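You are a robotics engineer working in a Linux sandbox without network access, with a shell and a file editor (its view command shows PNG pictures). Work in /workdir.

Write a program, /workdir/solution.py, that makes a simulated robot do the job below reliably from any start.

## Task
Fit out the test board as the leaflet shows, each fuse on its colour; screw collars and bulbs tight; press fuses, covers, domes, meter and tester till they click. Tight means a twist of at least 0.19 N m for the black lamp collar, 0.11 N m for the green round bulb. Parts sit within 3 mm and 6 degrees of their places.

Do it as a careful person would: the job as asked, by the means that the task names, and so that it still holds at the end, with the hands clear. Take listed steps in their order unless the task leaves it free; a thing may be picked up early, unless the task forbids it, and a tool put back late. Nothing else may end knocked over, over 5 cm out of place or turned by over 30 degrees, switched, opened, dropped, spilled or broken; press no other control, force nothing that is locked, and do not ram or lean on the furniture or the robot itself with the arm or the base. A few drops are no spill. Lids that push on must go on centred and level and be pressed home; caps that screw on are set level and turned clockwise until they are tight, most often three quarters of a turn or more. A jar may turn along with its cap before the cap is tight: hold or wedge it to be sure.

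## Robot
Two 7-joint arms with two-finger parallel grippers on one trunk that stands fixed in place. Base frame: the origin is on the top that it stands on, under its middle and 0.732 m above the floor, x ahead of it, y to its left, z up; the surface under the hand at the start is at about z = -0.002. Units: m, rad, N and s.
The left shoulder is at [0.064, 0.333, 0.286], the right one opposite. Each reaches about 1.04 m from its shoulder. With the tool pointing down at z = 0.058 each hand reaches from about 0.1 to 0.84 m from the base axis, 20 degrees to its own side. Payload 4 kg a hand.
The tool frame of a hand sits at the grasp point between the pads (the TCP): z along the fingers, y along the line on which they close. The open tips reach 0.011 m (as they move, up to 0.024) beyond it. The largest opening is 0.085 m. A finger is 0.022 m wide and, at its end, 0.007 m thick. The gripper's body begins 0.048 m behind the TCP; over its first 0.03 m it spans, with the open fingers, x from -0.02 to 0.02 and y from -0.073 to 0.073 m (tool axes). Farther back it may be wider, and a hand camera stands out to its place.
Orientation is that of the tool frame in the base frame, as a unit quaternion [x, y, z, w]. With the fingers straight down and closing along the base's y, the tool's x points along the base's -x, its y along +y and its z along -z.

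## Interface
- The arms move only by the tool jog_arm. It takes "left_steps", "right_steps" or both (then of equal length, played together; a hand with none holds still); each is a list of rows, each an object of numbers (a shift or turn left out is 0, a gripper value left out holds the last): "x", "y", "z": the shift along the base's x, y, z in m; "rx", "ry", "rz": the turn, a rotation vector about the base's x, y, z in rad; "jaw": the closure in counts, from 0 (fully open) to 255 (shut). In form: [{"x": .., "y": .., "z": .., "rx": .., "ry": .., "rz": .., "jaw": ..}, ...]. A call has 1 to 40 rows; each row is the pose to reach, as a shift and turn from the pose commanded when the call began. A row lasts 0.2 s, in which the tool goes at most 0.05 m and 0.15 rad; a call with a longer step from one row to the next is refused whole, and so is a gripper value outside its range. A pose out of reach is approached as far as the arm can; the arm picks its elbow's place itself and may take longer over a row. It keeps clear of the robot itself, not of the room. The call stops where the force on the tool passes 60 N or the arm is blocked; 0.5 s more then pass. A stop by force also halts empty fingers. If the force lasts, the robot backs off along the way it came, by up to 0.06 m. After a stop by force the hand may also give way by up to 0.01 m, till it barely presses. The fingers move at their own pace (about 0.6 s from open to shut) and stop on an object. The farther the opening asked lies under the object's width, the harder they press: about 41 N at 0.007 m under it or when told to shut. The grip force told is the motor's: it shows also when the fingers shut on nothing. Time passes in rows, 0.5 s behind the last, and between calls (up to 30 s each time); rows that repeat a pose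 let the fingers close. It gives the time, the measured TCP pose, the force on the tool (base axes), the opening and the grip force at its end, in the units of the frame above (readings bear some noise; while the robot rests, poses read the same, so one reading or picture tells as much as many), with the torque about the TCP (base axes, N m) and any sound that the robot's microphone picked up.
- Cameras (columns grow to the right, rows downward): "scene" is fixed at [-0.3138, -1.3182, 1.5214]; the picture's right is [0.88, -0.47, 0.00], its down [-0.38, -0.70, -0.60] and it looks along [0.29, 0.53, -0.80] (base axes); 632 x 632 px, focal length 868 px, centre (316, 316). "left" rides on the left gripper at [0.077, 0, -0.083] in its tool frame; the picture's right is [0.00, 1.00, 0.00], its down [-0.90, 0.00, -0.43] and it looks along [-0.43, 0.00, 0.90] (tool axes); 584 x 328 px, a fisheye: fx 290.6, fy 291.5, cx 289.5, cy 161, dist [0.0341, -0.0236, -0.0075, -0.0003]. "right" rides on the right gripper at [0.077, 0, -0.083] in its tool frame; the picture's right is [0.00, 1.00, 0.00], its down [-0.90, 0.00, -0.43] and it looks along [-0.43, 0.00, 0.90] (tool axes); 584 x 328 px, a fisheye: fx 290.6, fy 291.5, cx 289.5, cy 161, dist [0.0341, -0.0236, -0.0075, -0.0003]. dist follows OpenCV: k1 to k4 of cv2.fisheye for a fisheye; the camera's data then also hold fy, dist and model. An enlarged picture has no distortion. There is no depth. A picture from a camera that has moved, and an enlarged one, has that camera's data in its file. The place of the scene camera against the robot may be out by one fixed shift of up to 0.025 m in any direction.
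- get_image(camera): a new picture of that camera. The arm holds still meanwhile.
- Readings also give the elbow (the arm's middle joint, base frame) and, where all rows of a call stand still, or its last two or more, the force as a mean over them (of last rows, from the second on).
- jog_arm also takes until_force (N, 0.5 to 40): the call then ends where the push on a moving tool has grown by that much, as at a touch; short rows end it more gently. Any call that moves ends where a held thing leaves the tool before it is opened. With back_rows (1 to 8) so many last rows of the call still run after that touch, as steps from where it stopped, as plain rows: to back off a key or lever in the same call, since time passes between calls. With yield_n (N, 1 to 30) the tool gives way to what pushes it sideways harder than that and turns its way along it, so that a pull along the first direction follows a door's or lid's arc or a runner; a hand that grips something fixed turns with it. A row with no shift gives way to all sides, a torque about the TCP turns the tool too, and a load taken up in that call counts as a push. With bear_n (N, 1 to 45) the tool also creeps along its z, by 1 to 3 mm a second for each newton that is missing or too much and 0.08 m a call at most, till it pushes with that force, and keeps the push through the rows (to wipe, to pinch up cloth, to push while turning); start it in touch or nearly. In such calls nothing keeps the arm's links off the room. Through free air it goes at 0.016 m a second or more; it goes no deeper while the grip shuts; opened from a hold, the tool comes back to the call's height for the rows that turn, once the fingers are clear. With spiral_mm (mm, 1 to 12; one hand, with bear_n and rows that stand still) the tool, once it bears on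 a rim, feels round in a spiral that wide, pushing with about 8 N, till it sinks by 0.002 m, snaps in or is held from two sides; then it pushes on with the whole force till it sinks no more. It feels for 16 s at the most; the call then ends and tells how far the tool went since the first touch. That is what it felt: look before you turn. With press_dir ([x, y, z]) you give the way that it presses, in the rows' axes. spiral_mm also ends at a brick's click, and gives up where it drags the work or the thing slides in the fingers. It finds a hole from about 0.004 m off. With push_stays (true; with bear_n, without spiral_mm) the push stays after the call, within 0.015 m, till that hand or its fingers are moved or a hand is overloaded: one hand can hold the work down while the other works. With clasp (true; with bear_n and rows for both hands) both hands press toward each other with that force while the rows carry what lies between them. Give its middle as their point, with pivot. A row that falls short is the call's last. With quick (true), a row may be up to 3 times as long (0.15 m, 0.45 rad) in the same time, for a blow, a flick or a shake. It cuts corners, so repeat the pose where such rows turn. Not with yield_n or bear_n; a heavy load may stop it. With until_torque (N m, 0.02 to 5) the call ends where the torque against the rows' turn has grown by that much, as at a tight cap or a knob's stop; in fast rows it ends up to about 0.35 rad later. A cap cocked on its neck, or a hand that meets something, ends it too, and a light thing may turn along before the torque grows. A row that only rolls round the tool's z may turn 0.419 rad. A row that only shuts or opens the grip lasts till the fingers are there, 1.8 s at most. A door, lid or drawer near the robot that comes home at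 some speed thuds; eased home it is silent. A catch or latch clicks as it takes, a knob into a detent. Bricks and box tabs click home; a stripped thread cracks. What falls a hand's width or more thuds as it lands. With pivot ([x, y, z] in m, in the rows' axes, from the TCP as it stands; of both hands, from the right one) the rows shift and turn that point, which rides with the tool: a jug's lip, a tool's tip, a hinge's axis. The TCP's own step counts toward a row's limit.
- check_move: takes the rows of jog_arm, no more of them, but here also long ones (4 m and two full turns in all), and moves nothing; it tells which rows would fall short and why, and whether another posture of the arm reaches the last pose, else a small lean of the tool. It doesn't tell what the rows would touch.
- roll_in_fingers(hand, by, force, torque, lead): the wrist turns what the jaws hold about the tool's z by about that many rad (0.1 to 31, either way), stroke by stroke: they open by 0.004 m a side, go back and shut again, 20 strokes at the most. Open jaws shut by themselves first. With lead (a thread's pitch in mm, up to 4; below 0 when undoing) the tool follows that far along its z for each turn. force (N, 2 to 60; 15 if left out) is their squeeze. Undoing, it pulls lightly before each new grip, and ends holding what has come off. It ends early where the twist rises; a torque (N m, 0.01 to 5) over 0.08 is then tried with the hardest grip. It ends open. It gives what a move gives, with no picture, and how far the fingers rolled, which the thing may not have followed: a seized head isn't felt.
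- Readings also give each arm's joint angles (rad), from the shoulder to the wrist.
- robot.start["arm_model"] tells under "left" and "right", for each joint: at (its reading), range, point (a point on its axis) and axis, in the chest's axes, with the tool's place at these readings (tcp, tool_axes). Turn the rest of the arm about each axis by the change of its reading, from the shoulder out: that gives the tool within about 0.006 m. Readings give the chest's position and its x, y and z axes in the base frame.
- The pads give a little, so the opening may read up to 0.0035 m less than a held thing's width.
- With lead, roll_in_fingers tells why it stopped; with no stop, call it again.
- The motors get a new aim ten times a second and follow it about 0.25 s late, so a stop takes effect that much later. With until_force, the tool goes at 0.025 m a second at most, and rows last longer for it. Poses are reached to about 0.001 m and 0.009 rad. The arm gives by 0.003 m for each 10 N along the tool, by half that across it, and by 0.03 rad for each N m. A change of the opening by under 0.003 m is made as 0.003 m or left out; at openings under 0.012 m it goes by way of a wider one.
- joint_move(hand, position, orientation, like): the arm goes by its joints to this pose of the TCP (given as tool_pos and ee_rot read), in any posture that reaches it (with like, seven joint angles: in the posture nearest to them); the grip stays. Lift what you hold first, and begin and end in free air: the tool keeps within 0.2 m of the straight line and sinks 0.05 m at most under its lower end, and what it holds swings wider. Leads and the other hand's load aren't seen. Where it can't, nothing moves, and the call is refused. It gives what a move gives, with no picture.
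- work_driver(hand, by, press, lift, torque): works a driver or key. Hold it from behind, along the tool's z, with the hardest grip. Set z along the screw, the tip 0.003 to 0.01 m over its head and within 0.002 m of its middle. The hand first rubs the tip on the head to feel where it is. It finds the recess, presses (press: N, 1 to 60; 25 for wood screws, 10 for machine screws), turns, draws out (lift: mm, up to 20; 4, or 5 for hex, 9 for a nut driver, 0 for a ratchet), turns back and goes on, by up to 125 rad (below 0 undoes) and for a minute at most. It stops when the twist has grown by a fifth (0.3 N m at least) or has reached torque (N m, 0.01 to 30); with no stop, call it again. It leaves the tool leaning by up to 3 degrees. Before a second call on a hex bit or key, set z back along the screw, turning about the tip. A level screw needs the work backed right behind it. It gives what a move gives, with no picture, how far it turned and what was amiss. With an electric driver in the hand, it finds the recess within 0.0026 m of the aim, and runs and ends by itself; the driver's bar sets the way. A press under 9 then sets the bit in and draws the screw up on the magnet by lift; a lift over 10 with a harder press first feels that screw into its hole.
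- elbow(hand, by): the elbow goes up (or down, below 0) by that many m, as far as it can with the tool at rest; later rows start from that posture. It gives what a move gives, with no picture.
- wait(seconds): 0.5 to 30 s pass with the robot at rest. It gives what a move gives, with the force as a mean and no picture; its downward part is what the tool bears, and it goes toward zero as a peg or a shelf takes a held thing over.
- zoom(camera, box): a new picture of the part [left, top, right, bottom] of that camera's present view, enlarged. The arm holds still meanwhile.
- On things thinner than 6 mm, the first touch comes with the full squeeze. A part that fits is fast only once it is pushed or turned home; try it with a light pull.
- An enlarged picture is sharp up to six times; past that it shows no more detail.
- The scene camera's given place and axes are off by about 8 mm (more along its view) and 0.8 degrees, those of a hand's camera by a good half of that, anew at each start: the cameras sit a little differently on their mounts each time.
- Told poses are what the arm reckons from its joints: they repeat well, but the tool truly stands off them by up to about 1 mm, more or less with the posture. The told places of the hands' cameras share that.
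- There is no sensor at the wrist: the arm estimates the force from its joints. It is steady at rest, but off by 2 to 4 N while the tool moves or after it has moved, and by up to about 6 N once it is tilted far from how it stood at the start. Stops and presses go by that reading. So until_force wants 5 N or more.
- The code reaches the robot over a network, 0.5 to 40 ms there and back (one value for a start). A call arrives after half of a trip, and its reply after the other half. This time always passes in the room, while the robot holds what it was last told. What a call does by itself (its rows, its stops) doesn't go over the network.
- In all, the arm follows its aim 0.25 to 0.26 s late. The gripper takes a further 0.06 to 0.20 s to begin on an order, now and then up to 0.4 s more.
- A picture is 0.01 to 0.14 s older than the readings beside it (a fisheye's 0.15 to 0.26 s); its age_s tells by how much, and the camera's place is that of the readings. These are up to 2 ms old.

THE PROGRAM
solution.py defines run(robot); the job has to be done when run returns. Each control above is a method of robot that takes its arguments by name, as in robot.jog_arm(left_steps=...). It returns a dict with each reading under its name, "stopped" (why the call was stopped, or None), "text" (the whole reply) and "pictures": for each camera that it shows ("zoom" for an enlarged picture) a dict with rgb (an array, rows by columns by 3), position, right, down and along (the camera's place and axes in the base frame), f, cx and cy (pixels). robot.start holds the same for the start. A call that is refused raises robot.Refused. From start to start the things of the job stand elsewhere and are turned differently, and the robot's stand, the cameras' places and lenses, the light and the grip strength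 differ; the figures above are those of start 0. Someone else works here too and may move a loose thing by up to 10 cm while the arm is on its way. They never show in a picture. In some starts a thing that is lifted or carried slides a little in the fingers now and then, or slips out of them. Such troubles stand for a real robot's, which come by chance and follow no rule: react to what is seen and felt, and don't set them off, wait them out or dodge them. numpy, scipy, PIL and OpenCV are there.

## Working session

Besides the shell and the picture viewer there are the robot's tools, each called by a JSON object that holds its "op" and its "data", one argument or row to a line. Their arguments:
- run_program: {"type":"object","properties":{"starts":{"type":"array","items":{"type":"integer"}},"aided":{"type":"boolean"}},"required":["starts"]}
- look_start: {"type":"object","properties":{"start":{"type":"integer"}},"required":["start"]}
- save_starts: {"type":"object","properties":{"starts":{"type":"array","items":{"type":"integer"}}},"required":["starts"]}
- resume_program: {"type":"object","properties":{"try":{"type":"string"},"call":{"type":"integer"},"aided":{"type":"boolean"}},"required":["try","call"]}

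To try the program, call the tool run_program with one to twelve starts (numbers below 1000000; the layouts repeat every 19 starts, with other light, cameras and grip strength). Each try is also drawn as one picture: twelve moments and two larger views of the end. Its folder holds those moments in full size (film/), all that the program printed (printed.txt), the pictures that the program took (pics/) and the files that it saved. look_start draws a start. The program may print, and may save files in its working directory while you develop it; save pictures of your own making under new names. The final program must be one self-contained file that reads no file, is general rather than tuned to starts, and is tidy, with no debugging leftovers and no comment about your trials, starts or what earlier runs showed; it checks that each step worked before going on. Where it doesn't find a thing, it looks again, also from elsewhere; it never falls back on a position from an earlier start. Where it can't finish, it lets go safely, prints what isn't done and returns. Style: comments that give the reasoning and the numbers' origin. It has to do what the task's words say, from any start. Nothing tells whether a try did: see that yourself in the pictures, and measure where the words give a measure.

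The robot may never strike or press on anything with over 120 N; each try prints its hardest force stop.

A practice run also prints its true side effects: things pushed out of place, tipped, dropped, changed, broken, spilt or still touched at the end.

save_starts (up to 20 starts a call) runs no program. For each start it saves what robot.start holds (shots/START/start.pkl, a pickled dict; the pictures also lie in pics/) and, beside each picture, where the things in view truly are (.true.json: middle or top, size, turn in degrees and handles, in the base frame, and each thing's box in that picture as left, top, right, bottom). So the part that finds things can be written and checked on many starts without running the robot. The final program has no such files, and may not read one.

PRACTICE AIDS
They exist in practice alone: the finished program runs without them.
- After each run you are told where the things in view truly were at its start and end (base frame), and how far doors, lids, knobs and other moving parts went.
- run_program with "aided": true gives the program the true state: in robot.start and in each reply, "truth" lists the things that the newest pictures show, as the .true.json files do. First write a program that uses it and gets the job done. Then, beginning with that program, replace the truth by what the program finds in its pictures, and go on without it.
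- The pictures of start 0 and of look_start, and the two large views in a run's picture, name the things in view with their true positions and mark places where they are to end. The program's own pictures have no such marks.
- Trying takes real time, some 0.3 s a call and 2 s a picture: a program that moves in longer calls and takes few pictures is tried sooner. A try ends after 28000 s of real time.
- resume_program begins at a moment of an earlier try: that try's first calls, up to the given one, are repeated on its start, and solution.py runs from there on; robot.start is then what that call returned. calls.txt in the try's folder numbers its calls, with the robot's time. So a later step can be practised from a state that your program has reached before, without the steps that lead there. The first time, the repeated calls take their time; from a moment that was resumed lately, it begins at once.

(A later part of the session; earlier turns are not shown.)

```bash
cd /workdir && ls runs | tail -15 && python3 brief.py '033*' | head -150
```

```text
032_start180
032_start181
032_start182
033_start155
033_start172
033_start174
033_start183
033_start184
033_start185
033_start186
033_start187
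033_start188
033_start189
033_start193
033_start200
033_start155: H +met94 +dom89 +cov99 +cov97 +cov92. +fus85 +swi89 +fus85 +swi83 +fus79 H +tes81 +dom91. +bul0. +col0. +hol0. +col0. +hol0 H H. +bul0
#107 red fuse R 27 3.42 1.63 to [-52 150.]..... z7.63 <snap@30>
#134 cover R 0 0.15 0.21 to [-52 34.]................. z-0.41 !this cover belongs on another fuse
#160 cover R 0 0 0.05 to None. +cov0
#168 cover R 0 0.51 0.09 to [-52 34.] z-0.21 !this cover belongs on another fuse
#188 cover R 0 0 0.1 to [-52 92.] z-0.01 !this cover belongs on another fuse
#198 cover R 0 0 0.18 to None. +cov0
#206 cover R 0 0.53 0.08 to [-52 92.] !a move was cut short: stopped in row 5 (right hand): held thing left t !NOTE lost cover [ -51.9 -709.5  104.6] H.. +cov0
#220 cover R 0 0.5 0.08 to [-52 92.] !a move was cut short: stopped in row 5 (right hand): held thing left t !NOTE lost cover [ -47.8 -718.7  104.9] H. +cov0
#252 cover R 27 2.34 1.83 to [-52 34.].. z1.38 <snap@22>
#273 cover R 45 3.7 3.36 to [-52 92.] REF REF z1.23 <snap@22>
#353 dome R 27 1.44 2.12 to [ -52 -138.] z1.82 <snap@40>
#455 collar R 0 0.22 0.17 to [ 52 -52.] z3.05 roll12.584T
#473 collar R 0 0.02 0.17 to [ 52 -138.] z4.08 roll12.252T b67
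#491 bulb R 54 1.22 2.93 to [ 52 -52.]..... REF b67 z6.92 roll9.564T
#527 bulb R 63 1.32 3.94 to [ 52 -138.] z7.44 roll9.111T !cpu 97 real 1515
033_start172: H +met81 +cov0 +cov98 +cov98 +dom68 +swi81 +swi78 +col86 +fus7 +fus83 H +tes88 +col92 +bul83 +hol92 +hol94 H. +bul0 +fus0....... H........ H H........ H H. +dom0
#122 red fuse L 0 0.74 0.15 to [-52 150.]........ z5.03 <snap@22>
#164 cover L 0 0.09 0.17 to [-52 34.].. z1.44 <snap@22>
#256 dome L 0 0.01 0.36 to [-52 -52.] z1.65 <snap@40>
#363 holder R 0 0.0 0.0 to [ 52 -138.] h67 z-0.22
#381 collar R 0 0.02 0.17 to [ 52 -52.] z3.61 roll12.427T
#399 collar R 0 0.02 0.16 to [ 52 -138.] z4.05 roll12.409T
#417 bulb R 63 0.79 3.37 to [ 52 -52.] z19.49 z18.8 z18.72 z0.86 roll9.285T
#459 bulb L 63 4.56 3.36 to [ 52 -138.] REF b64 z6.88 roll9.721T !cpu 103 real 1415
033_start174: H +met8 +dom88 +cov99 +cov96. +swi8 +swi87 +fus81 +fus81 +fus76 H +tes84 +dom84 +bul75 +hol79 +col91 +col93.... +hol0 H...................... H H. +cov0..... H. +bul0
#141 red fuse R 27 3.42 1.63 to [-52 150.].. z6.76 <snap@30>
#167 cover R 0 0.15 0.21 to [-52 34.].............. z-0.17 !this cover belongs on another fuse
#201 cover R 0 0.01 1.42 to [-52 34.] z-0.62 !this cover belongs on another fuse
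#220 cover R 0 0 0.04 to None. +cov0
#246 cover R 36 3.14 1.91 to [-52 34.]................. z1.08 <snap@22>
#293 switch R 0 0.02 0.84 to [ -52 -138.] b69 z0.62
#347 meter R 0 0.35 0.27 to [ 52 135.] z15.19 z15.71 z0.01 <snap@22>
#392 holder R 0 0.0 0.01 to [ 52 -52.] h61 h68 z-1.23
#409 holder R 18 0.96 1.03 to [ 52 -138.] !a move was cut short: stopped in row 5 (right hand): held thing left t !NOTE lost holder [  384.4 -1054.6   102.2] H. +hol0
#441 collar R 0 0.01 0.17 to [ 52 -52.] z3.17 roll12.584T
#459 collar R 0 0.25 0.17 to [ 52 -138.] z3.48 roll12.252T b63
#478 bulb R 54 1.22 2.93 to [ 52 -52.] REF b67 b68 z24.77 b63 z24.43 b63 z24.39 b62 z24.43 b63 z24.23 !bulb does not go in
#511 bulb R 56 0 2.97 to [ 52 -138.] b65 b67 z23.21 b69 z22.89 b69 z22.9 z22.87 b66 z23.29 !bulb does not go in
#532 bulb R 58 0 1.1 to None REF. +bul0
#543 bulb R 63 1.36 3.46 to [ 52 -138.] h66 !bulb does not sit in fingers as it should
#559 bulb R 63 0 3.8 to [ 52 -52.] h65 !bulb does not sit in fingers as it should
#562 bulb R 63 0 0.96 to None. +bul0
#570 bulb R 54 1.32 2.93 to [ 52 -52.] b67 b63 z8.09 roll9.46T
#606 bulb R 63 0.83 3.54 to [ 52 -138.] REF b60 b66 z5.92 roll9.111T b68 !cpu 308 real 2022
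033_start183: H +met98 +dom63 +cov99 +cov9 +cov97.. +fus78 +fus81 +swi82 +swi9 H +tes89 +dom91 +col85 +bul71 +col92. +hol0 +hol0 H. +bul77* +fus0
#62 red fuse R 0 0.1 0.23 to [-52 150.] s8 !red fuse is not where it was H...... +fus0
#133 cover L 0 0.09 0.23 to [-52 34.]........... z1.03 <snap@22>
#353 holder L 18 2.16 1.17 to [ 52 -138.] REF z0.37
#377 collar R 0 0.71 0.17 to [ 52 -52.] z3.24 roll12.584T
#400 collar R 9 0.49 0.62 to [ 52 -138.] b66 b63 z4.07 b64 b65 roll12.584T b69
#428 bulb R 63 2.36 4.15 to [ 52 -52.] h69 !bulb does not sit in fingers as it should
#443 bulb R 63 0 4.12 to [ 52 -138.] !bulb does not sit in fingers as it should
#446 bulb R 63 0 0.76 to None. +bul0
#457 bulb R 36 2.2 1.92 to [ 52 -52.].. z7.27 b69 roll9.442T
#488 bulb R 89 1.05 0.73 to None. +bul0
#506 bulb R 63 0.79 3.3 to [ 52 -138.] z7.37 b67 b67 roll9.652T !cpu 97 real 1466
033_start184: H +met81 +dom86 +cov99 +bul7 +cov99 +cov0 +swi78 +swi82 +fus8 +fus74 H +tes87 +col87 +bul71 +col85. +hol0. +hol0 H +fus0 H H. +dom0
#293 tester R 9 0.15 0.51 to [52 50.] b69 z9.59 <snap@22>
#311 holder R 0 0.03 0.1 to [ 52 -52.] h69 z-0.54
#328 holder R 18 1.04 1.06 to [ 52 -138.] b63 z-0.45
#345 collar R 0 0.02 0.17 to [ 52 -52.] z3.32 roll12.322T
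#363 collar R 0 0.01 0.17 to [ 52 -138.] b63 b61 z3.93 roll12.322T b69
#381 bulb R 54 1.24 2.85 to [ 52 -52.] REF z6.81 b69 b62 roll9.634T
#415 bulb R 63 0.92 3.3 to [ 52 -138.] b68 b64 z6.09 b69 roll10.001T !cpu 78 real 1309
033_start185: H +met96 +cov99 +dom71 +cov97 +cov99. +swi81 +fus85 +fus82 H +col83 +dom74 +bul84 +bul78 +swi78 +hol91 +hol92.. H +tes0. +col0 +fus0
#129 cover L 0 0.87 0.18 to [-52 34.] z-0.32 !this cover belongs on another fuse
#152 cover L 0 0 0.21 to [-52 92.] z0.14 !this cover belongs on another fuse
#171 cover L 0 0.04 0.18 to [-52 34.] z-0.11 !this cover belongs on another fuse
#330 holder L 0 0.02 0.01 to [ 52 -52.] h65 z-0.31
#348 holder R 0 0.71 0.0 to [ 52 -138.] h67 z-0.62
#368 collar R 0 0.02 0.17 to [ 52 -52.] z3.55 roll12.409T
#387 collar R 0 0.38 0.16 to [ 52 -138.] z3.33 roll12.584T
#406 bulb R 63 1.22 3.35 to [ 52 -52.] b69 b61 z7.08 roll9.285T
#438 bulb L 45 3.03 2.45 to [ 52 -138.] z7.53 roll9.721T !cpu 79 real 1350
033_start186: H +dom77 +cov99 +cov92. +fus78 +swi92 +fus75 H +tes76 +dom9 +bul83 +bul8 +hol79 +col76 +hol86 H +met86 +col88. +cov0 +fus0 +swi0
#80 blue fuse L 0 0.77 0.25 to [-52 34.]..... z6.71 <snap@22>
#136 cover L 0 0.07 0.23 to [-52 150.] z-0.31 !this cover belongs on another fuse
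#208 switch R 27 1.42 2.32 to [-52 -52.] h68 z0.33
#262 meter R 0 0.03 0.19 to [ 52 135.] z16.37 z16.33 z16.07 z16.57 z16.66 !meter does not go in
#292 meter R 0 0 0.28 to None. +met0
#318 tester R 18 3.8 1.03 to [52 50.] z19.31 z10.28 <snap@32>
#341 holder R 0 0.17 0.0 to [ 52 -138.] s0 !holder is not where it was H. +hol0
#352 holder R 0 0.29 0.1 to [ 52 -52.] h68 z-0.84
#370 holder R 0 2.02 0.0 to [ 52 -138.] h67 b68 z-0.16
#389 collar R 0 0.01 0.16 to [ 52 -52.] z3.3 roll12.322T
#407 collar R 0 0.03 0.16 to [ 52 -138.] b69 z3.76 roll12.584T b67
#426 bulb R 27 2.66 1.42 to [ 52 -52.] b65 b65 z5.99 roll9.634T
#459 bulb R 63 0.76 3.31 to [ 52 -138.] b66 z5.68 roll9.46T !cpu 85 real 1369
033_start187: H +met87 +cov91 +dom82 +cov99 +cov99 +swi71 +fus81 +swi93 +fus77 H +tes84 +bul87 +dom7 +col87 +col87. +hol0. +hol0 +fus0. +bul88*
#78 red fuse L 0 0.81 0.24 to [-52 150.]........... z6.01 <snap@22>
#203 switch L 9 1.06 1.34 to [ -52 -138.] b67 z0.63
#300 holder R 0 0.01 0.11 to [ 52 -52.] h66 b67 z-0.42
#317 holder R 0 0.44 0.2 to [ 52 -138.] h69 h69 b68 z6.78 h68 !holder has slid too far in fingers
#335 holder R 25 0 1.5 to None. +hol0
#344 holder R 0 0.02 0.2 to [ 52 -138.] h69 h69 b68 z0.63
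#362 collar R 0 0.01 0.17 to [ 52 -52.] z12.24 z12.35 z12.8 z3.96 roll12.427T
#400 collar R 0 0.17 0.17 to [ 52 -138.] b69 b66 z2.62 roll12.305T b68
#418 bulb R 54 1.33 2.84 to [ 52 -52.] z5.72 b67 b66 roll9.285T
#451 bulb R 63 3.31 3.31 to [ 52 -138.] REF z6.52 b66 b66 roll9.46T !cpu 89 real 1383
033_start188: H +met93 +dom89 +cov62 +cov97 +cov94 +swi89 +swi89 +fus84 +fus79 +fus82 H +col89 +dom94 +bul77 +col84. +hol0 +hol0 +tes0 H. +bul0.........
#116 cover R 0 0.09 0.21 to [-52 92.]........ z0.06 !this cover belongs on another fuse
#202 switch L 9 0.48 1.33 to [ -52 -138.] h67 b69 z0.15
#240 dome R 18 1.66 1.51 to [ -52 -138.]........ z2.05 <snap@22>
#266 meter R 0 0.45 0.3 to [ 52 135.] z1.04 <snap@40>
#332 holder R 36 1.88 2.04 to [ 52 -138.]................. z1.36
#355 collar R 0 0.01 0.16 to [ 52 -52.] z3.47 roll12.427T
#375 collar R 0 0.01 0.16 to [ 52 -138.] z4.22 roll12.758T
#393 bulb R 63 3.18 3.68 to [ 52 -52.] z6.57 roll9.634T
#423 bulb L 102 2.17 1.37 to None.... +bul0......
#452 bulb L 27 2.65 1.62 to [ 52 -138.] b61 b62 z6.29 roll9.425T !cpu 92 real 1432
033_start189: H +tes73 +met72 +cov99 +cov87 +cov96 +dom71 +swi86 +swi81 +fus81 +fus76 H +col84 +bul74 +bul74 +col84. +dom0. +hol0. +hol0 H +fus0
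#131 cover R 0 0.08 0.17 to [-52 34.] z-0.09 !this cover belongs on another fuse
#150 cover R 0 0 0.21 to [-52 92.] z-0.14 !this cover belongs on another fuse
#205 switch R 0 0.02 0.72 to [-52 -52.] !GONE switch [493.49  48.08  17.61]. +swi0 !switch has been moved
#322 tester R 9 0.81 0.51 to [52 50.] b69 z9.29 <snap@22>
#340 holder R 0 0.02 0.1 to [ 52 -52.] h64 b69 b62 z-0.59
#357 holder L 9 1.72 0.69 to [ 52 -138.] b64 z-0.83
#381 collar R 0 0.75 0.17 to [ 52 -52.] b69 z3.5 roll12.776T b69
#406 collar R 0 0.01 0.16 to [ 52 -138.] b69 b62 z12.68 b60 z3.92 roll12.584T b66
#427 bulb R 63 0.77 3.38 to [ 52 -52.] z6.3 b61 b65 roll9.634T b69
#460 bulb L 36 5.52 2.44 to [ 52 -138.] REF z8.04 b62 b61 roll9.704T b67 !cpu 88 real 1467
033_start193: H +met94 +cov0 +dom9 +cov99 +cov95. +swi83 +swi91 +fus8 +fus82 +fus79. H +tes73 +dom8. +bul0. +col0. +hol0. +hol0. +col0.. H H H..... H. +bul0
#115 yellow fuse R 18 2.09 1.48 to [-52 92.].. z7.03 <snap@22>
#141 cover R 9 0.6 0.63 to [-52 34.] !a move was cut short: stopped (right hand): held thing left tool; comm !NOTE lost cover [ 448.9 -235.4  116.1] H.. +cov0......
#157 cover R 9 0.5 0.63 to [-52 34.] z-0.27 !this cover belongs on another fuse
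#176 cover R 9 0 0.55 to None. +cov0
#184 cover L 0 0.76 0.61 to [-52 150.]........ z1.22 <snap@22>
#228 cover L 27 3.12 1.94 to [-52 34.] s30 !cover is not where it was H. +cov0.........
#307 dome R 0 0.18 0.34 to [-52 -52.] z1.22 <snap@40>
#352 meter R 0 0.38 0.24 to [ 52 135.] z15.89 z16 z0.72 <snap@30>
#405 holder R 0 0.0 0.01 to [ 52 -52.] h67 z-0.34
#422 holder R 0 0.26 0.01 to [ 52 -138.] h67 z-0.59
#440 collar R 0 0.01 0.17 to [ 52 -52.] z3.89 roll12.584T
#458 collar R 0 0.01 0.16 to [ 52 -138.] z4.47 roll12.584T b69
#476 bulb R 54 1.21 2.93 to [ 52 -52.] REF b68 z7.68 roll9.46T
#510 bulb R 63 1.34 3.8 to [ 52 -138.] z7.13 roll9.564T !cpu 105 real 1495
033_start200: H +met92 +cov99 +dom73 +cov0 +cov99. +fus85 +swi84 +swi93. H +tes87 +col88 +dom88 +bul87 +bul83 +hol9 +hol95 +fus0 H +fus0 H. +col0
#89 yellow fuse R 27 2.27 2.11 to [-52 92.]..... z8.58 <snap@32>
#115 blue fuse R 45 4.68 3.21 to [-52 34.].. z8.27 <snap@30>
#142 cover L 0 0.85 0.23 to [-52 150.] !a move was cut short: stopped in row 5 (left hand): held thing left to !NOTE lost cover [547.6 -88.9  95.6] H +cov0
#176 cover L 0 0.11 1.83 to [-52 92.] z-0.29 !this cover belongs on another fuse
#195 cover L 0 0 0.08 to None. +cov0...
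#227 cover R 154 1.73 3.51 to None.......... +cov0.........
#254 cover R 36 2.87 3.78 to [-52 92.].. REF z0.76 <snap@22>
#320 dome R 0 0.02 0.33 to [ -52 -138.].. z2.14 <snap@22>
#398 holder R 0 0.0 0.01 to [ 52 -52.] h64 z-0.98
#418 holder R 0 0.0 0.0 to [ 52 -138.] h68 z-0.68
#437 collar R 0 0.02 0.16 to [ 52 -52.] z3.53 roll12.322T
#455 collar R 0 0.02 0.16 to [ 52 -138.] z3.82 roll12.706T b66
```

```bash
cd /workdir && wc -l src/*.py && cat src/85_job.py
```

```text
   85 src/00_head.py
  140 src/10_shape.py
  134 src/15_things.py
  181 src/20_view.py
  123 src/30_body.py
  129 src/40_arm.py
  120 src/45_kinds.py
  192 src/50_world.py
   71 src/60_moves.py
  111 src/65_setup.py
  196 src/70_finding.py
  155 src/80_handling.py
  264 src/85_job.py
 1901 total


# ----------------------------------------------------------------------------
# Fitting the parts to the board
# ----------------------------------------------------------------------------

THREAD = 4 * MM  # a collar or a bulb sinks by this much while it is screwed home


def seat_in_view(world, view, seat):
    """A seat's pose as this very view has it, which cancels what is left of the arm's and the camera's errors."""
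    pose, support = search(BOARD, [view.without(world.board)], world.board.pose,
                           (0.002, 0.002, 0.001, 0.002, 0.002, 0.005), 2.5 * MM, 0.6, seat.pose, tries=8)
    trace("  board", round(support, 2), ((pose - world.board.pose) @ seat.pose)[:3, 3] * 1e3)
    if support < 0.4:
        raise Setback("the board does not look as it should")
    return pose @ seat.pose


def nearest_alike(part, pose):
    return max(part.kind.alike(pose), key=lambda alike: alike[:3, 1] @ part.pose[:3, 1])


def insert(world, part, seat, put):
    """Bring a held part over its seat, line it up by sight and lower it till it bears."""
    arm, felt = part.arm, np.zeros(3)
    travel(world, arm, put.joints, raised(put.part_pose @ put.hold.pose, HOVER))
    for attempt in range(6):
        view = world.view(arm, put.part_pose[:3, 3], 0.1)
        check_hold(view, part)
        tool = frame(felt) @ nearest_alike(part, seat_in_view(world, view, seat)) @ inverse(part.in_hand)
        if world.cramp(tool, part.hold, part, spare=0.0) == np.inf:
            raise Setback(f"the {part.kind.name} has slid too far in the fingers")
        if attempt:
            arm.creep(raised(tool, -2 * MM))
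            off = (arm.pose - tool)[:3, 3]
            trace("  lowered", off * 1e3)
            if off[2] < seat.inside:
                return
            felt[:2] += off[:2]  # a bevel on which it has stopped has pushed it toward the opening
        arm.line(raised(tool, seat.entry + 5 * MM))
    raise Setback(f"the {part.kind.name} does not go in")


def press(arm, forces):
    """Push down, harder each time, till something clicks."""
    for force in forces:
        if not arm.clicked:
            arm.bear_down(force)
    arm.bear_down(6)  # eases the arm's spring before the next move


def press_on_top(arm, part):
    """From over a part, press it with the finger tips, which cannot slide past it as a grip does."""
    gap = 16 * MM if part.kind is DOME else 0.0  # astride the switch's toggle
    top = carry(part.pose, part.shape.high[2] * UP)
    tool = frame(top, arm.aim[:3, :3]) @ shift(z=3 * MM - tip_reach(gap))
    arm.fingers(gap)
    arm.line(raised(tool, 25 * MM))
    arm.creep(tool)
    press(arm, (30, 40, 52))  # push fits take up to 45 N, and the reading may be 6 N off
    arm.line(raised(arm.aim, HOVER))


def get_over(world, seat):
    """Bring open fingers straight down round the part that stands on a seat, and return their arm."""
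    part, upright = seat.part, seat.kind.holds[0]
    takes = [world.reach(arm, upright, part, part.pose) for arm in world.arms]
    if not any(takes):
        raise Setback(f"no hand gets straight over the {part.kind.name}")
    take = min(filter(None, takes), key=lambda take: take.cost + take.arm.parked)
    arm, part.pose = take.arm, take.part_pose
    travel(world, arm, take.joints, raised(part.pose @ upright.pose, HOVER))
    arm.fingers(upright.opening)
    for height in (0.03, THREAD):
        view = world.view(arm, part.middle, 0.1)
        arm.creep(raised(nearest_alike(part, seat_in_view(world, view, seat)) @ upright.pose, height))
    return arm


def catch_thread(arm):
    """A thread takes a part only at its start, past which a crooked one sinks: lift it till it holds, or set it anew."""
    arm.fingers(0.0)
    home = raised(arm.aim, -THREAD)
    if not arm.creep(raised(home, 4 * THREAD)):
        arm.creep(home)


def screw(world, seat):
    """Screw down the part on a seat, with an upright hand. Returns whether it took the seat's twist."""
    part = seat.part
    if part.arm and angle_between(part.arm.pose[:3, 2], -UP) > 2 * DEG:
        let_go(part)
    if not part.arm:
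        part.pose = raised(world.board.pose @ seat.pose, THREAD)
        seat.arm = get_over(world, seat)
        catch_thread(seat.arm)
    arm, part.arm = seat.arm, None
    tight = arm.roll(seat.twist)
    arm.fingers(max(arm.opening, part.kind.holds[0].opening))
    arm.line(raised(arm.aim, HOVER))
    return tight


def sits_well(world, seat, slack):
    """Whether a look finds the part within the task's 3 mm and 6 degrees of its place, with some slack in height."""
    part = seat.part
    view = world.view(seat.arm, part.middle, 0.1)
    place = raised(nearest_alike(part, seat_in_view(world, view, seat)), slack)
    beneath = [other for other in world.parts if apart(other.pose, place) < 0.02]
    part.pose, support = search(part.shape, [view.without(part, *beneath)], place,
                                (0.002, 0.002, 0.001 + slack, 0.03, 0.03, 0.1), 3 * MM, 0.8, tries=10)
    off = step_between(place, part.pose)
    trace("  inspect", round(support, 2), off * 1e3)
    turned = off[3:5] if part.kind.turns == ROUND else off[3:]
    return is_seen(part, support) and np.linalg.norm(off[:3]) < 3 * MM + slack and np.linalg.norm(turned) < 5 * DEG


def make_way(world, seats, takes):
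    """A move that clears away a part that is held, or lies by one of these seats or by a part for them."""
    places = [world.board.pose @ seat.pose for seat in seats] + [part.pose for part in takes]
    crowd = [part for part in world.loose() if any(apart(part.pose, place) < 0.08 for place in places)]
    for part in [part for part in takes if part.arm] or [part for part in crowd if part not in takes]:
        if plan := plan_regrip(world, part, takes.get(part) or reaches(world, part, part.pose), []):
            return part, plan, None
    for part in crowd:  # they may have been misjudged
        world.lose(part)
    raise Setback(f"no {seats[0].kind.name} can be got at")


def choose(world, seats):
    """The next move toward filling one of these seats: the part, the plan, and the seat (None for a regrip)."""
    held, goals = world.load(*world.arms), {seat: world.board.pose @ seat.pose for seat in seats}
    takes = {held: as_held(held)} if held else {
        part: reaches(world, part, part.pose) for part in world.loose() if any(s.kind is part.kind for s in seats)}
    pairs = [(part, seat) for part in takes for seat in seats if seat.kind is part.kind and all(
        other is part or other.distance(carry(goals[seat], part.shape.spot), MM) >= MM for other in world.loose())]
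    best, most = None, np.inf
    for part, seat in pairs:
        # A part is offered to a seat that has refused it only after the others, and with a fresh grip.
        penalty = np.inf if held and part.offers[seat] else 5 * part.offers[seat]
        if part.kind in (SWITCH, METER) and part.pose[2, 2] < 0.7:  # only its top shows which way round it goes
            continue
        if plan := penalty < most and plan_move(world, part, takes[part], goals[seat], most - penalty):
            best, most = (part, plan, seat), plan.cost + penalty - 0.2
    for part, seat in sorted(pairs, key=lambda pair: (not takes[pair[0]], pair[0].offers[pair[1]])):
        last_holds = not best and reaches(world, part, goals[seat])[:30]
        if plan := last_holds and plan_regrip(world, part, takes[part] or rough_reaches(world, part), last_holds):
            best = part, plan, None
    return best or make_way(world, seats, takes)


def bring(world, seats):
    """Make the next move toward filling one of these seats. Returns the seat if it now has its part."""
    part, (_, take, put), seat = choose(world, seats)
    trace("==", part.kind.name, take.arm.hand, "lean", round(angle_between(put.hold.pose[:3, 2], -UP) / DEG), "cost",
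          round(take.cost, 2), round(put.cost, 2), "to", seat and seat.pose[:2, 3] * 1e3)
    arm = take.arm
    if not part.arm:
        pick(world, part, take)
    if seat is None:
        return lay_down(world, part, put)
    arm.clicked = False
    part.offers[seat] += 1
    insert(world, part, seat, put)
    if seat.clicks:
        press(arm, (22, 32))  # the grip holds no more
    # Covers look alike, but each suits only one fuse.
    if part.kind is COVER and not arm.clicked and any(not part.offers[other] for other in seats):
        raise Setback("this cover belongs on another fuse")
    seat.part, seat.arm, part.fitted = part, arm, True
    return seat


def finish(world, seat):
    """Make a part fast, let go of it and check it. One that is not in its place counts as loose again."""
    part, tight = seat.part, seat.twist and screw(world, seat)
    if part.arm:
        let_go(part)
        if seat.clicks and not seat.arm.clicked:
            press_on_top(seat.arm, part)
    slack = THREAD if seat.twist and not tight else 0.0
    if not (seat.arm.clicked if seat.clicks else sits_well(world, seat, slack)):
        if not tight:
            seat.part, part.fitted, part.askew = None, False, True
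        if not tight and part.kind in (METER, TESTER, BULB):  # only a fresh search tells which way it points
            world.lose(part)
        raise Setback(f"the {part.kind.name} does not sit as it should")
    if slack:
        raise Setback(f"the {part.kind.name} is not tight yet")
    part.pose, seat.done = nearest_alike(part, world.board.pose @ seat.pose), True


def regroup(world):
    """Strike off a part that has left the fingers, and bring up a hand that a setback has left low."""
    for arm in world.arms:
        if part := world.load(arm):
            arm.fingers(0.0)
            if arm.opening < part.hold.width - 6 * MM:
                part.pose = arm.pose @ part.in_hand
                world.lose(part)
                trace("NOTE lost", part.kind.name, arm.pose[:3, 3] * 1e3)
        if arm.pose[2, 3] < world.bench + 0.13 and world.way_room(arm, arm.joints, arm.joints) < 8 * MM:
            arm.line(raised(arm.aim, HOVER))


def fit_out(world, step):
    """Fill the seats of one of the leaflet's steps."""
    for _ in range(8 + 8 * len(step)):
        seats = [seat for seat in step if not seat.done]
        kinds = {seat.kind for seat in seats}
        try:
            regroup(world)
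            if not world.load(*world.arms):
                hunt(world, kinds, 2 * SURVEY)
            seat = next((seat for seat in seats if seat.part), None)
            if not seat and not any(part.kind in kinds and not part.fitted for part in world.parts):
                break
            if seat := seat or bring(world, seats):
                finish(world, seat)
        except (Setback, world.arms[0].robot.Refused) as setback:
            print(f"Trying again: {setback}")
            trace("SETBACK", setback)
        checkpoint(world)
        if all(seat.done for seat in step):
            # What still seems to be a part of this step was mistaken for one.
            world.parts = [part for part in world.parts if part.fitted or part.kind in world.unfitted()]
            return
    raise Setback(f"a {seats[0].kind.name} could not be found or fitted")


def withdraw(world):
    """Lay down what is still held, and park both hands."""
    for _ in range(3):
        with suppress(Setback, world.arms[0].robot.Refused):
            regroup(world)
            part = world.load(*world.arms)
            if plan := part and plan_regrip(world, part, as_held(part), []):
                lay_down(world, part, plan.put)
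            for arm in world.arms:
                park(world, arm)
            return


def run(robot):
    world = World(robot)
    try:
        for arm in world.arms:
            draw_in(arm)
        find_board(world)
        for arm in world.arms:
            calibrate(world, arm)
        world.steps = leaflet_steps(read_colours(world))
        find_fixtures(world)
        hunt(world, KINDS, SURVEY)
        checkpoint(world)
        for step in world.steps:
            fit_out(world, step)
    except (Setback, robot.Refused) as setback:
        print(f"Giving up: {setback}")
        trace("NOTE giving up", setback)
    withdraw(world)
    undone = [seat.kind.name for step in world.steps for seat in step if not seat.done]
    print(f"Not done: {', '.join(undone)}" if undone else "The board is fitted out.")
```

```bash
cd /workdir && grep -n "switch\|dome" runs/033_start200/log.txt | head -40; cat seg.py; ls runs/033_start200; tail -40 runs/033_start200/printed.txt
```

```text
40:hunt 0 [ 96. 399.   0.] ['blue fuse', 'yellow fuse', 'red fuse', 'fuse cover', 'switch', 'switch dome', 'meter', 'tester', 'lamp holder', 'lamp collar', 'bulb']
51:  identify 0 switch dome 0.73 [433.02   0.54  10.96]
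52:FOUND switch dome [433.47   3.5    5.38] 0 False
67:  identify 0 switch 0.84 [ 548.47 -216.66   10.96]
68:FOUND switch [ 551.15 -218.05   12.24] 0 False
70:  identify 0 switch 0.93 [  43.24 -143.27   10.96]
71:FOUND switch [  40.57 -144.33   12.29] 0 False
76:hunt 1 [-160. -373.    0.] ['yellow fuse', 'red fuse', 'switch dome', 'tester', 'lamp holder', 'lamp collar', 'bulb']
87:  identify 0 switch dome 0.88 [  -2.75 -564.96   10.96]
88:FOUND switch dome [  -3.79 -560.54    5.32] 0 False
471:== switch right lean 0 cost 0.01 0.61 to [ -52. -138.]
502:== switch right lean 18 cost 1.44 1.65 to [-52. -52.]
532:== switch dome right lean 0 cost 0.02 0.33 to [ -52. -138.]
565:== switch dome right lean 9 cost 0.52 0.92 to [-52. -52.]
"""seg.py RUN a b: log lines between call numbers"""
import sys,re
run,a,b=sys.argv[1],int(sys.argv[2]),int(sys.argv[3]); on=False
for l in open(f'/workdir/runs/{run}/log.txt'):
    m=re.match(r'\s*#(\d+)',l)
    if m: on=a<=int(m[1])<=b
    if on: print(re.sub(r' +',' ',l.rstrip())[:int(sys.argv[4]) if len(sys.argv)>4 else 220])
calls.pkl
calls.txt
film
film.png
log.txt
pics
printed.txt
snap.pkl
solution.py
Trying again: a move was cut short: stopped in row 5 (left hand): the held thing left the tool; the commanded pose is now the measured one
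Trying again: this cover belongs on another fuse
The board is fitted out.
```

```bash
cd /workdir && cat src/80_handling.py && cat src/45_kinds.py
```

```text
# ----------------------------------------------------------------------------
# Picking parts up and laying them down
# ----------------------------------------------------------------------------

Plan = namedtuple("Plan", "cost take put")


def reaches(world, part, pose, holds=None):
    """Every arm and hold that gets at a part in this pose, the easiest first."""
    found = []
    for hold, arm in itertools.product(holds or part.kind.holds, world.arms):
        if reach := world.reach(arm, hold, part, pose):
            extra = hold.cost + 0.7 * arm.parked + part.tries[arm] + part.tries[hold[1:]]
            found.append(reach._replace(cost=reach.cost + extra))
    return sorted(found, key=lambda reach: reach.cost)


def rough_reaches(world, part):
    """A few ways to get hold of a part that lies in a corner, well enough to lift it out."""
    found = []
    for skew in np.arange(0.05, 0.75, 0.02):
        if len(found) < 4:
            found += reaches(world, part, part.pose, part.kind.rough_holds(part.pose, skew))
    return sorted(found, key=lambda reach: reach.cost)


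def as_held(part):
    """The hold that a hand has on a part now, in the form that reaches() gives."""
    return [Reach(0, part.arm, part.hold._replace(pose=inverse(part.in_hand)), part.pose, None)]


def plan_move(world, part, takes, goal, most=np.inf):
    """The easiest way to put a part at a goal after one of these takes; None if all cost more than most."""
    best = None
    for take in takes:
        if put := world.reach(take.arm, take.hold, part, goal, most - take.cost):
            best = Plan(take.cost + put.cost, take, put)
            most = best.cost - 0.2
    return best


def free_spots(world, part):
    """Roomy places on the bench in easy reach where the part has not been laid before, the best first."""
    rated = []
    for spot in world.cells[25:-25:10, 20:-50:10].reshape(-1, 3):
        away = min(np.linalg.norm((spot - shoulder)[:2]) for shoulder in SHOULDER.values())
        room = world.room(spot[None] + 10 * MM * UP, 0.12, part)
        if room > part.shape.radius and all(np.linalg.norm(spot - old) > 0.07 for old in part.trail[-4:]):
            rated.append((abs(away - 0.42) + 0.15 * np.linalg.norm(spot - part.middle) - 4 * room, spot))
    spots = []
    for _, spot in sorted(rated, key=lambda item: item[0]):
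        if all(np.linalg.norm(spot - other) > 0.15 for other in spots):
            spots.append(spot)
    return spots[:7]


def plan_regrip(world, part, takes, last_holds):
    """A move that lays a part on a free place, as upright as it can, where one of the last holds then suits.

    Where none does, the place is best where it can be taken from nearest its top, to turn it up further.
    """
    next_holds = last_holds + [Reach(8 + 20 * angle_between(hold.pose[:3, 2], -UP), arm, hold, None, None)
                               for hold in part.kind.holds for arm in world.arms]
    spots, best, lies = free_spots(world, part), None, list(part.kind.rests)
    if part.kind is DOME:  # it cannot lie on its side, but tips upright from 55 degrees; the camera needs the 15 mm
        lies.insert(1, raised(laid(part.shape, turn(y=55 * DEG)), 15 * MM))
    for lie in lies:
        for spot, yaw in itertools.product(spots, np.arange(0, 360, 30) * DEG):
            place, most = frame(spot) @ turn(z=yaw) @ lie, best.cost - 0.3 if best else np.inf
            first = plan_move(world, part, takes, place, most)
            if second := first and plan_move(world, part, next_holds, place, most - first.cost):
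                best = first._replace(cost=first.cost + second.cost)
        if best:
            return best


def grip(world, part, arm, hold):
    """From over a part, go down round it, looking twice on the way, as it may have been moved."""
    for height in (0.035, 0.0):
        view = world.view(arm, part.middle, 0.07).without(part)
        support = settle(view, part, 2 * MM, 6 * MM)
        trace("  settle", round(support, 2), part.middle * 1e3)
        if support < 0.5:
            world.lose(part)
            raise Setback(f"the {part.kind.name} is not where it was")
        tool = part.pose @ hold.pose
        if world.cramp(tool, hold, part, spare=0.0) == np.inf:
            raise Setback(f"there is no room round the {part.kind.name}")
        if np.linalg.norm((tool - arm.pose)[:2, 3]) > 2 * MM or angle_between(tool[:3, 1], arm.pose[:3, 1]) > 3 * DEG:
            arm.line(raised(tool, arm.pose[2, 3] - tool[2, 3]))
        arm.creep(raised(tool, height))
        if apart(arm.pose, raised(tool, height)) > 3 * MM:
            raise Setback(f"the fingers met something on the way down to the {part.kind.name}")
    arm.fingers(0.0)
    if not hold.width - 4.5 * MM < arm.opening < hold.opening - 7.5 * MM:  # the pads give by up to 3.5 mm
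        arm.fingers(hold.opening)
        raise Setback(f"the fingers did not close on the {part.kind.name}")
    part.arm, part.hold, part.in_hand = arm, hold, inverse(arm.pose) @ part.pose


def pick(world, part, take):
    arm, part.pose = take.arm, take.part_pose
    part.tries.update((arm, take.hold[1:]))
    arm.fingers(take.hold.opening)
    travel(world, arm, take.joints, raised(part.pose @ take.hold.pose, HOVER))
    observe(world, arm, part.middle, 0.16)
    if part not in world.parts:
        raise Setback(f"the {part.kind.name} has been moved")
    grip(world, part, arm, take.hold)
    part.tries.clear()
    arm.line(raised(arm.aim, HOVER))


def is_seen(part, support):
    """Whether enough of a part's edges were found. Two thirds of a bulb's are its globe's, which fits any way up."""
    return support > (0.75 if part.kind is BULB else 0.45)


def check_hold(view, part):
    """Measure how a part sits in the fingers, in which it may have slid or turned."""
    pinch = part.hold.pose @ shift(z=tip_reach(part.hold.width) - PINCH_DEPTH * MM)
    roll = 0.08 if part.kind is SWITCH else 0.01  # it is round, but its screws have to line up
    part.pose, support = search(part.shape, [view.without(part)], part.pose, (0.003, 0.0004, 0.003, roll, 0.1, roll),
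                                3 * MM, 0.78, pinch, tries=20)
    trace("  in hand", round(support, 2), step_between(part.pose @ part.hold.pose, part.arm.pose) * 1e3)
    if not is_seen(part, support):
        raise Setback(f"the {part.kind.name} does not sit in the fingers as it should")
    part.in_hand = inverse(part.arm.pose) @ part.pose


def let_go(part):
    arm, part.arm = part.arm, None
    part.pose = arm.pose @ part.in_hand
    arm.fingers(part.hold.opening)
    arm.line(raised(arm.aim, HOVER))


def lay_down(world, part, put):
    """Set a held part on the bench, after a look that the place is still free."""
    arm = part.arm
    travel(world, arm, put.joints, raised(put.part_pose @ put.hold.pose, HOVER))
    view, _ = observe(world, arm, put.part_pose[:3, 3], 0.16)
    if world.room(carry(put.part_pose, part.shape.spot), 5 * MM, part) < 5 * MM:
        raise Setback("the free place has been taken")
    with suppress(Setback):
        check_hold(view, part)
    tool = put.part_pose @ inverse(part.in_hand)
    arm.line(raised(tool, 0.03))
    arm.creep(raised(tool, -1 * MM))
    let_go(part)
    part.trail.append(put.part_pose[:3, 3])
    world.lose(part)  # it may topple or roll
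    observe(world, arm, part.middle, 0.16)


# ----------------------------------------------------------------------------
# The kinds of part, how each can be held, and where it belongs
# ----------------------------------------------------------------------------

ROUND = 24  # a round part is tried at every 15 degrees
PINCH_DEPTH = 8.0  # mm from the finger tips to the middle of the pinch
LEANS = np.array(sorted([*range(-63, 64, 9), *range(76, 181, 13), *range(-76, -180, -13)], key=abs)) * DEG
Hold = namedtuple("Hold", "pose width opening cost")  # the tool's pose in the part's frame


def laid(shape, pose):
    """The pose, shifted so that the shape touches the plane z = 0 with its middle over the origin."""
    return shift(*-Body(shape, pose).middle[:2], -carry(pose, shape.outline)[:, 2].min()) @ pose


def rests(shape, turns):
    """The ways a shape can lie by itself on a level top, the most upright first."""
    poses = {}
    for side in (np.eye(4), turn(z=np.pi / 2))[:1 if turns == ROUND else 2]:
        hull = ConvexHull(carry(side, shape.outline)[:, ::2].round(6))
        weight = carry(side, shape.spot.mean(0))[::2]
        for (a, b), (x, z, _) in zip(hull.points[hull.simplices], hull.equations):
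            steady = min((weight - a) @ unit(b - a), (weight - b) @ unit(a - b)) > 4.5 * MM
            if steady and (turns == 1 or x > -1e-6):
                pose = turn(y=np.arctan2(x, -z)) @ side
                poses[tuple(pose[2].round(2))] = laid(shape, pose)
    return sorted(poses.values(), key=lambda pose: -pose[2, 2])


def pinch_at(shape, closing, height, lean):
    """The middle of a pinch, in the tool's axes. A leaning finger dips its corner, 6 mm off its middle line."""
    height += 6 * abs(np.sin(lean)) - (PINCH_DEPTH - 5) * (1 - np.cos(lean))
    if abs(lean) > np.pi / 2:  # for a part on its head, the tips have to stop short of its top
        height = min(height, shape.high[2] / MM - PINCH_DEPTH - 6.5)
    return shift(z=height * MM) @ pointing(closing * DEG, lean)


def pad_stops(shape, pinch, margin=0):
    """How far from the middle each of the 22 mm wide pads meets a shape, leaving out this margin of them (mm)."""
    x, y, z = carry(inverse(pinch), shape.spot).T
    y = y[(np.abs(x) < (11 - margin) * MM) & (z < (PINCH_DEPTH - margin) * MM)]
    return y.max(initial=0), -y.min(initial=0)


def hold_on(shape, pinch, width, cost):
    """The hold for a pinch. The fingers come with 5 mm to spare on each side."""
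    opening = min(2 * max(pad_stops(shape, pinch)) + 10 * MM, FULLY_OPEN)
    return Hold(pinch @ shift(z=PINCH_DEPTH * MM - tip_reach(width)), width, opening, cost)


class Kind:
    """A sort of part.

    turns: in how many turns about its z it is the same. Each grip gives the closing line's turn from the
    part's y (degrees), the pinch's height (mm) and a cost for the less sure ones.
    """

    def __init__(self, name, count, solids, colour, turns, grips):
        self.name, self.count, self.colour, self.turns = name, count, colour, turns
        self.shape = Shape(solids, 1.2)
        self.spins = np.array([turn(z=2 * np.pi * k / turns) for k in range(turns)])
        self.rests = rests(self.shape, turns)
        pinches = [(pinch_at(self.shape, *grip, lean), cost) for lean in LEANS for *grip, cost in grips]
        self.pinches = [(pinch, sum(pad_stops(self.shape, pinch)), cost) for pinch, cost in pinches]
        self.holds = [hold_on(self.shape, *pinch) for pinch in self.pinches]

    def rough_holds(self, pose, skew):
        """Pinches from above at random, up to 20 mm off the middle and so many rad askew. The part turns in them."""
        downward = [(pinch, width) for pinch, width, _ in self.pinches if (pose @ pinch)[2, 2] < 0 or self.turns > 1]
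        for k in CHANCE.integers(len(downward), size=4000 // self.turns):
            (pinch, width), (aside, back) = downward[k], CHANCE.uniform(-1, 1, 2) * min(4 * skew, 1)
            pinch = nudged(pinch, [20 * MM * aside, 0, 20 * MM * back, *skew * unit(CHANCE.normal(size=3))])
            if min(pad_stops(self.shape, pinch, margin=5)) > width / 2 - 1 * MM:
                yield hold_on(self.shape, pinch, width, aside ** 2 + back ** 2 + 5 * skew)

    def alike(self, pose):
        """All poses in which the part would look and fit the same."""
        return pose @ self.spins


# Each pinch is as low as the bench and the part's place on the board leave room for the tips.
FUSES = {colour: Kind(f"{colour} fuse", 1, fuse_solids(colour), colour, 2, [(0, 11, 0), (90, 11, 2)])
         for colour in ("blue", "yellow", "red")}
COVER = Kind("fuse cover", 3, cover_solids(), "white", 2, [(0, 18, 0), (0, 28, 0.5), (90, 20, 1)])
SWITCH = Kind("switch", 2, switch_solids(), "white", 2, [(closing, 15, 0) for closing in range(0, 180, 15)])
DOME = Kind("switch dome", 2, dome_solids(), "brown", ROUND, [(0, 10.5, 0)])
METER = Kind("meter", 1, meter_solids(), "dark", 1, [(closing, 29, 0) for closing in range(0, 360, 90)])
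TESTER = Kind("tester", 1, tester_solids(), "orange", 1, [(closing, 33, 0) for closing in range(0, 360, 90)])
HOLDER = Kind("lamp holder", 2, holder_solids(), "white", ROUND, [(0, 18, 0)])
COLLAR = Kind("lamp collar", 2, collar_solids(), "dark", ROUND, [(0, 25, 0)])
BULB = Kind("bulb", 2, bulb_solids(), "green", ROUND, [(0, GLOBE_Z - 3, 0)])
KINDS = (*FUSES.values(), COVER, SWITCH, DOME, METER, TESTER, HOLDER, COLLAR, BULB)


class Seat:
    """A part's place on the board (mm), and what makes it fast there.

    entry: from how high above its place it begins to go in. A part that gets lower than inside before it
    bears has passed all rims, and has only clips or a thread ahead.
    """

    def __init__(self, kind, x, y, z, entry, inside, clicks=False, twist=0.0):
        self.kind, self.pose = kind, shift(x * MM, y * MM, z * MM)
        self.entry, self.inside, self.clicks, self.twist = entry * MM, inside * MM, clicks, twist
        self.part, self.arm, self.done = None, None, False  # what was put on it, and by which arm


def leaflet_steps(colours):
    """Steps 2 to 10 of the leaflet. To the task's twists comes twice the 0.17 N m by which a reading may be off."""
    return [[Seat(FUSES[colour], -ROW, y, 26.2, 16, 10, clicks=True) for colour, y in zip(colours, FUSE_Y)],
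            [Seat(COVER, -ROW, y, PLINTH_TOP, 24, 8, clicks=True) for y in FUSE_Y],
            [Seat(SWITCH, -ROW, y, PLINTH_TOP, 5, 3) for y in RING_Y],
            [Seat(DOME, -ROW, y, PLINTH_TOP, 39, 8, clicks=True) for y in RING_Y],
            [Seat(METER, ROW, METER_Y, BOARD_TOP + 1, 19, 8, clicks=True)],
            [Seat(TESTER, ROW, SOCKET_Y, SOCKET_TOP - 19, 19, 13.5, clicks=True)],
            [Seat(HOLDER, ROW, y, PLINTH_TOP, 5, 3) for y in RING_Y],
            [Seat(COLLAR, ROW, y, PLINTH_TOP, 30, 8, twist=0.19 + 0.35) for y in RING_Y],
            [Seat(BULB, ROW, y, PLINTH_TOP + 4, 26, 11, twist=0.11 + 0.35) for y in RING_Y]]
```

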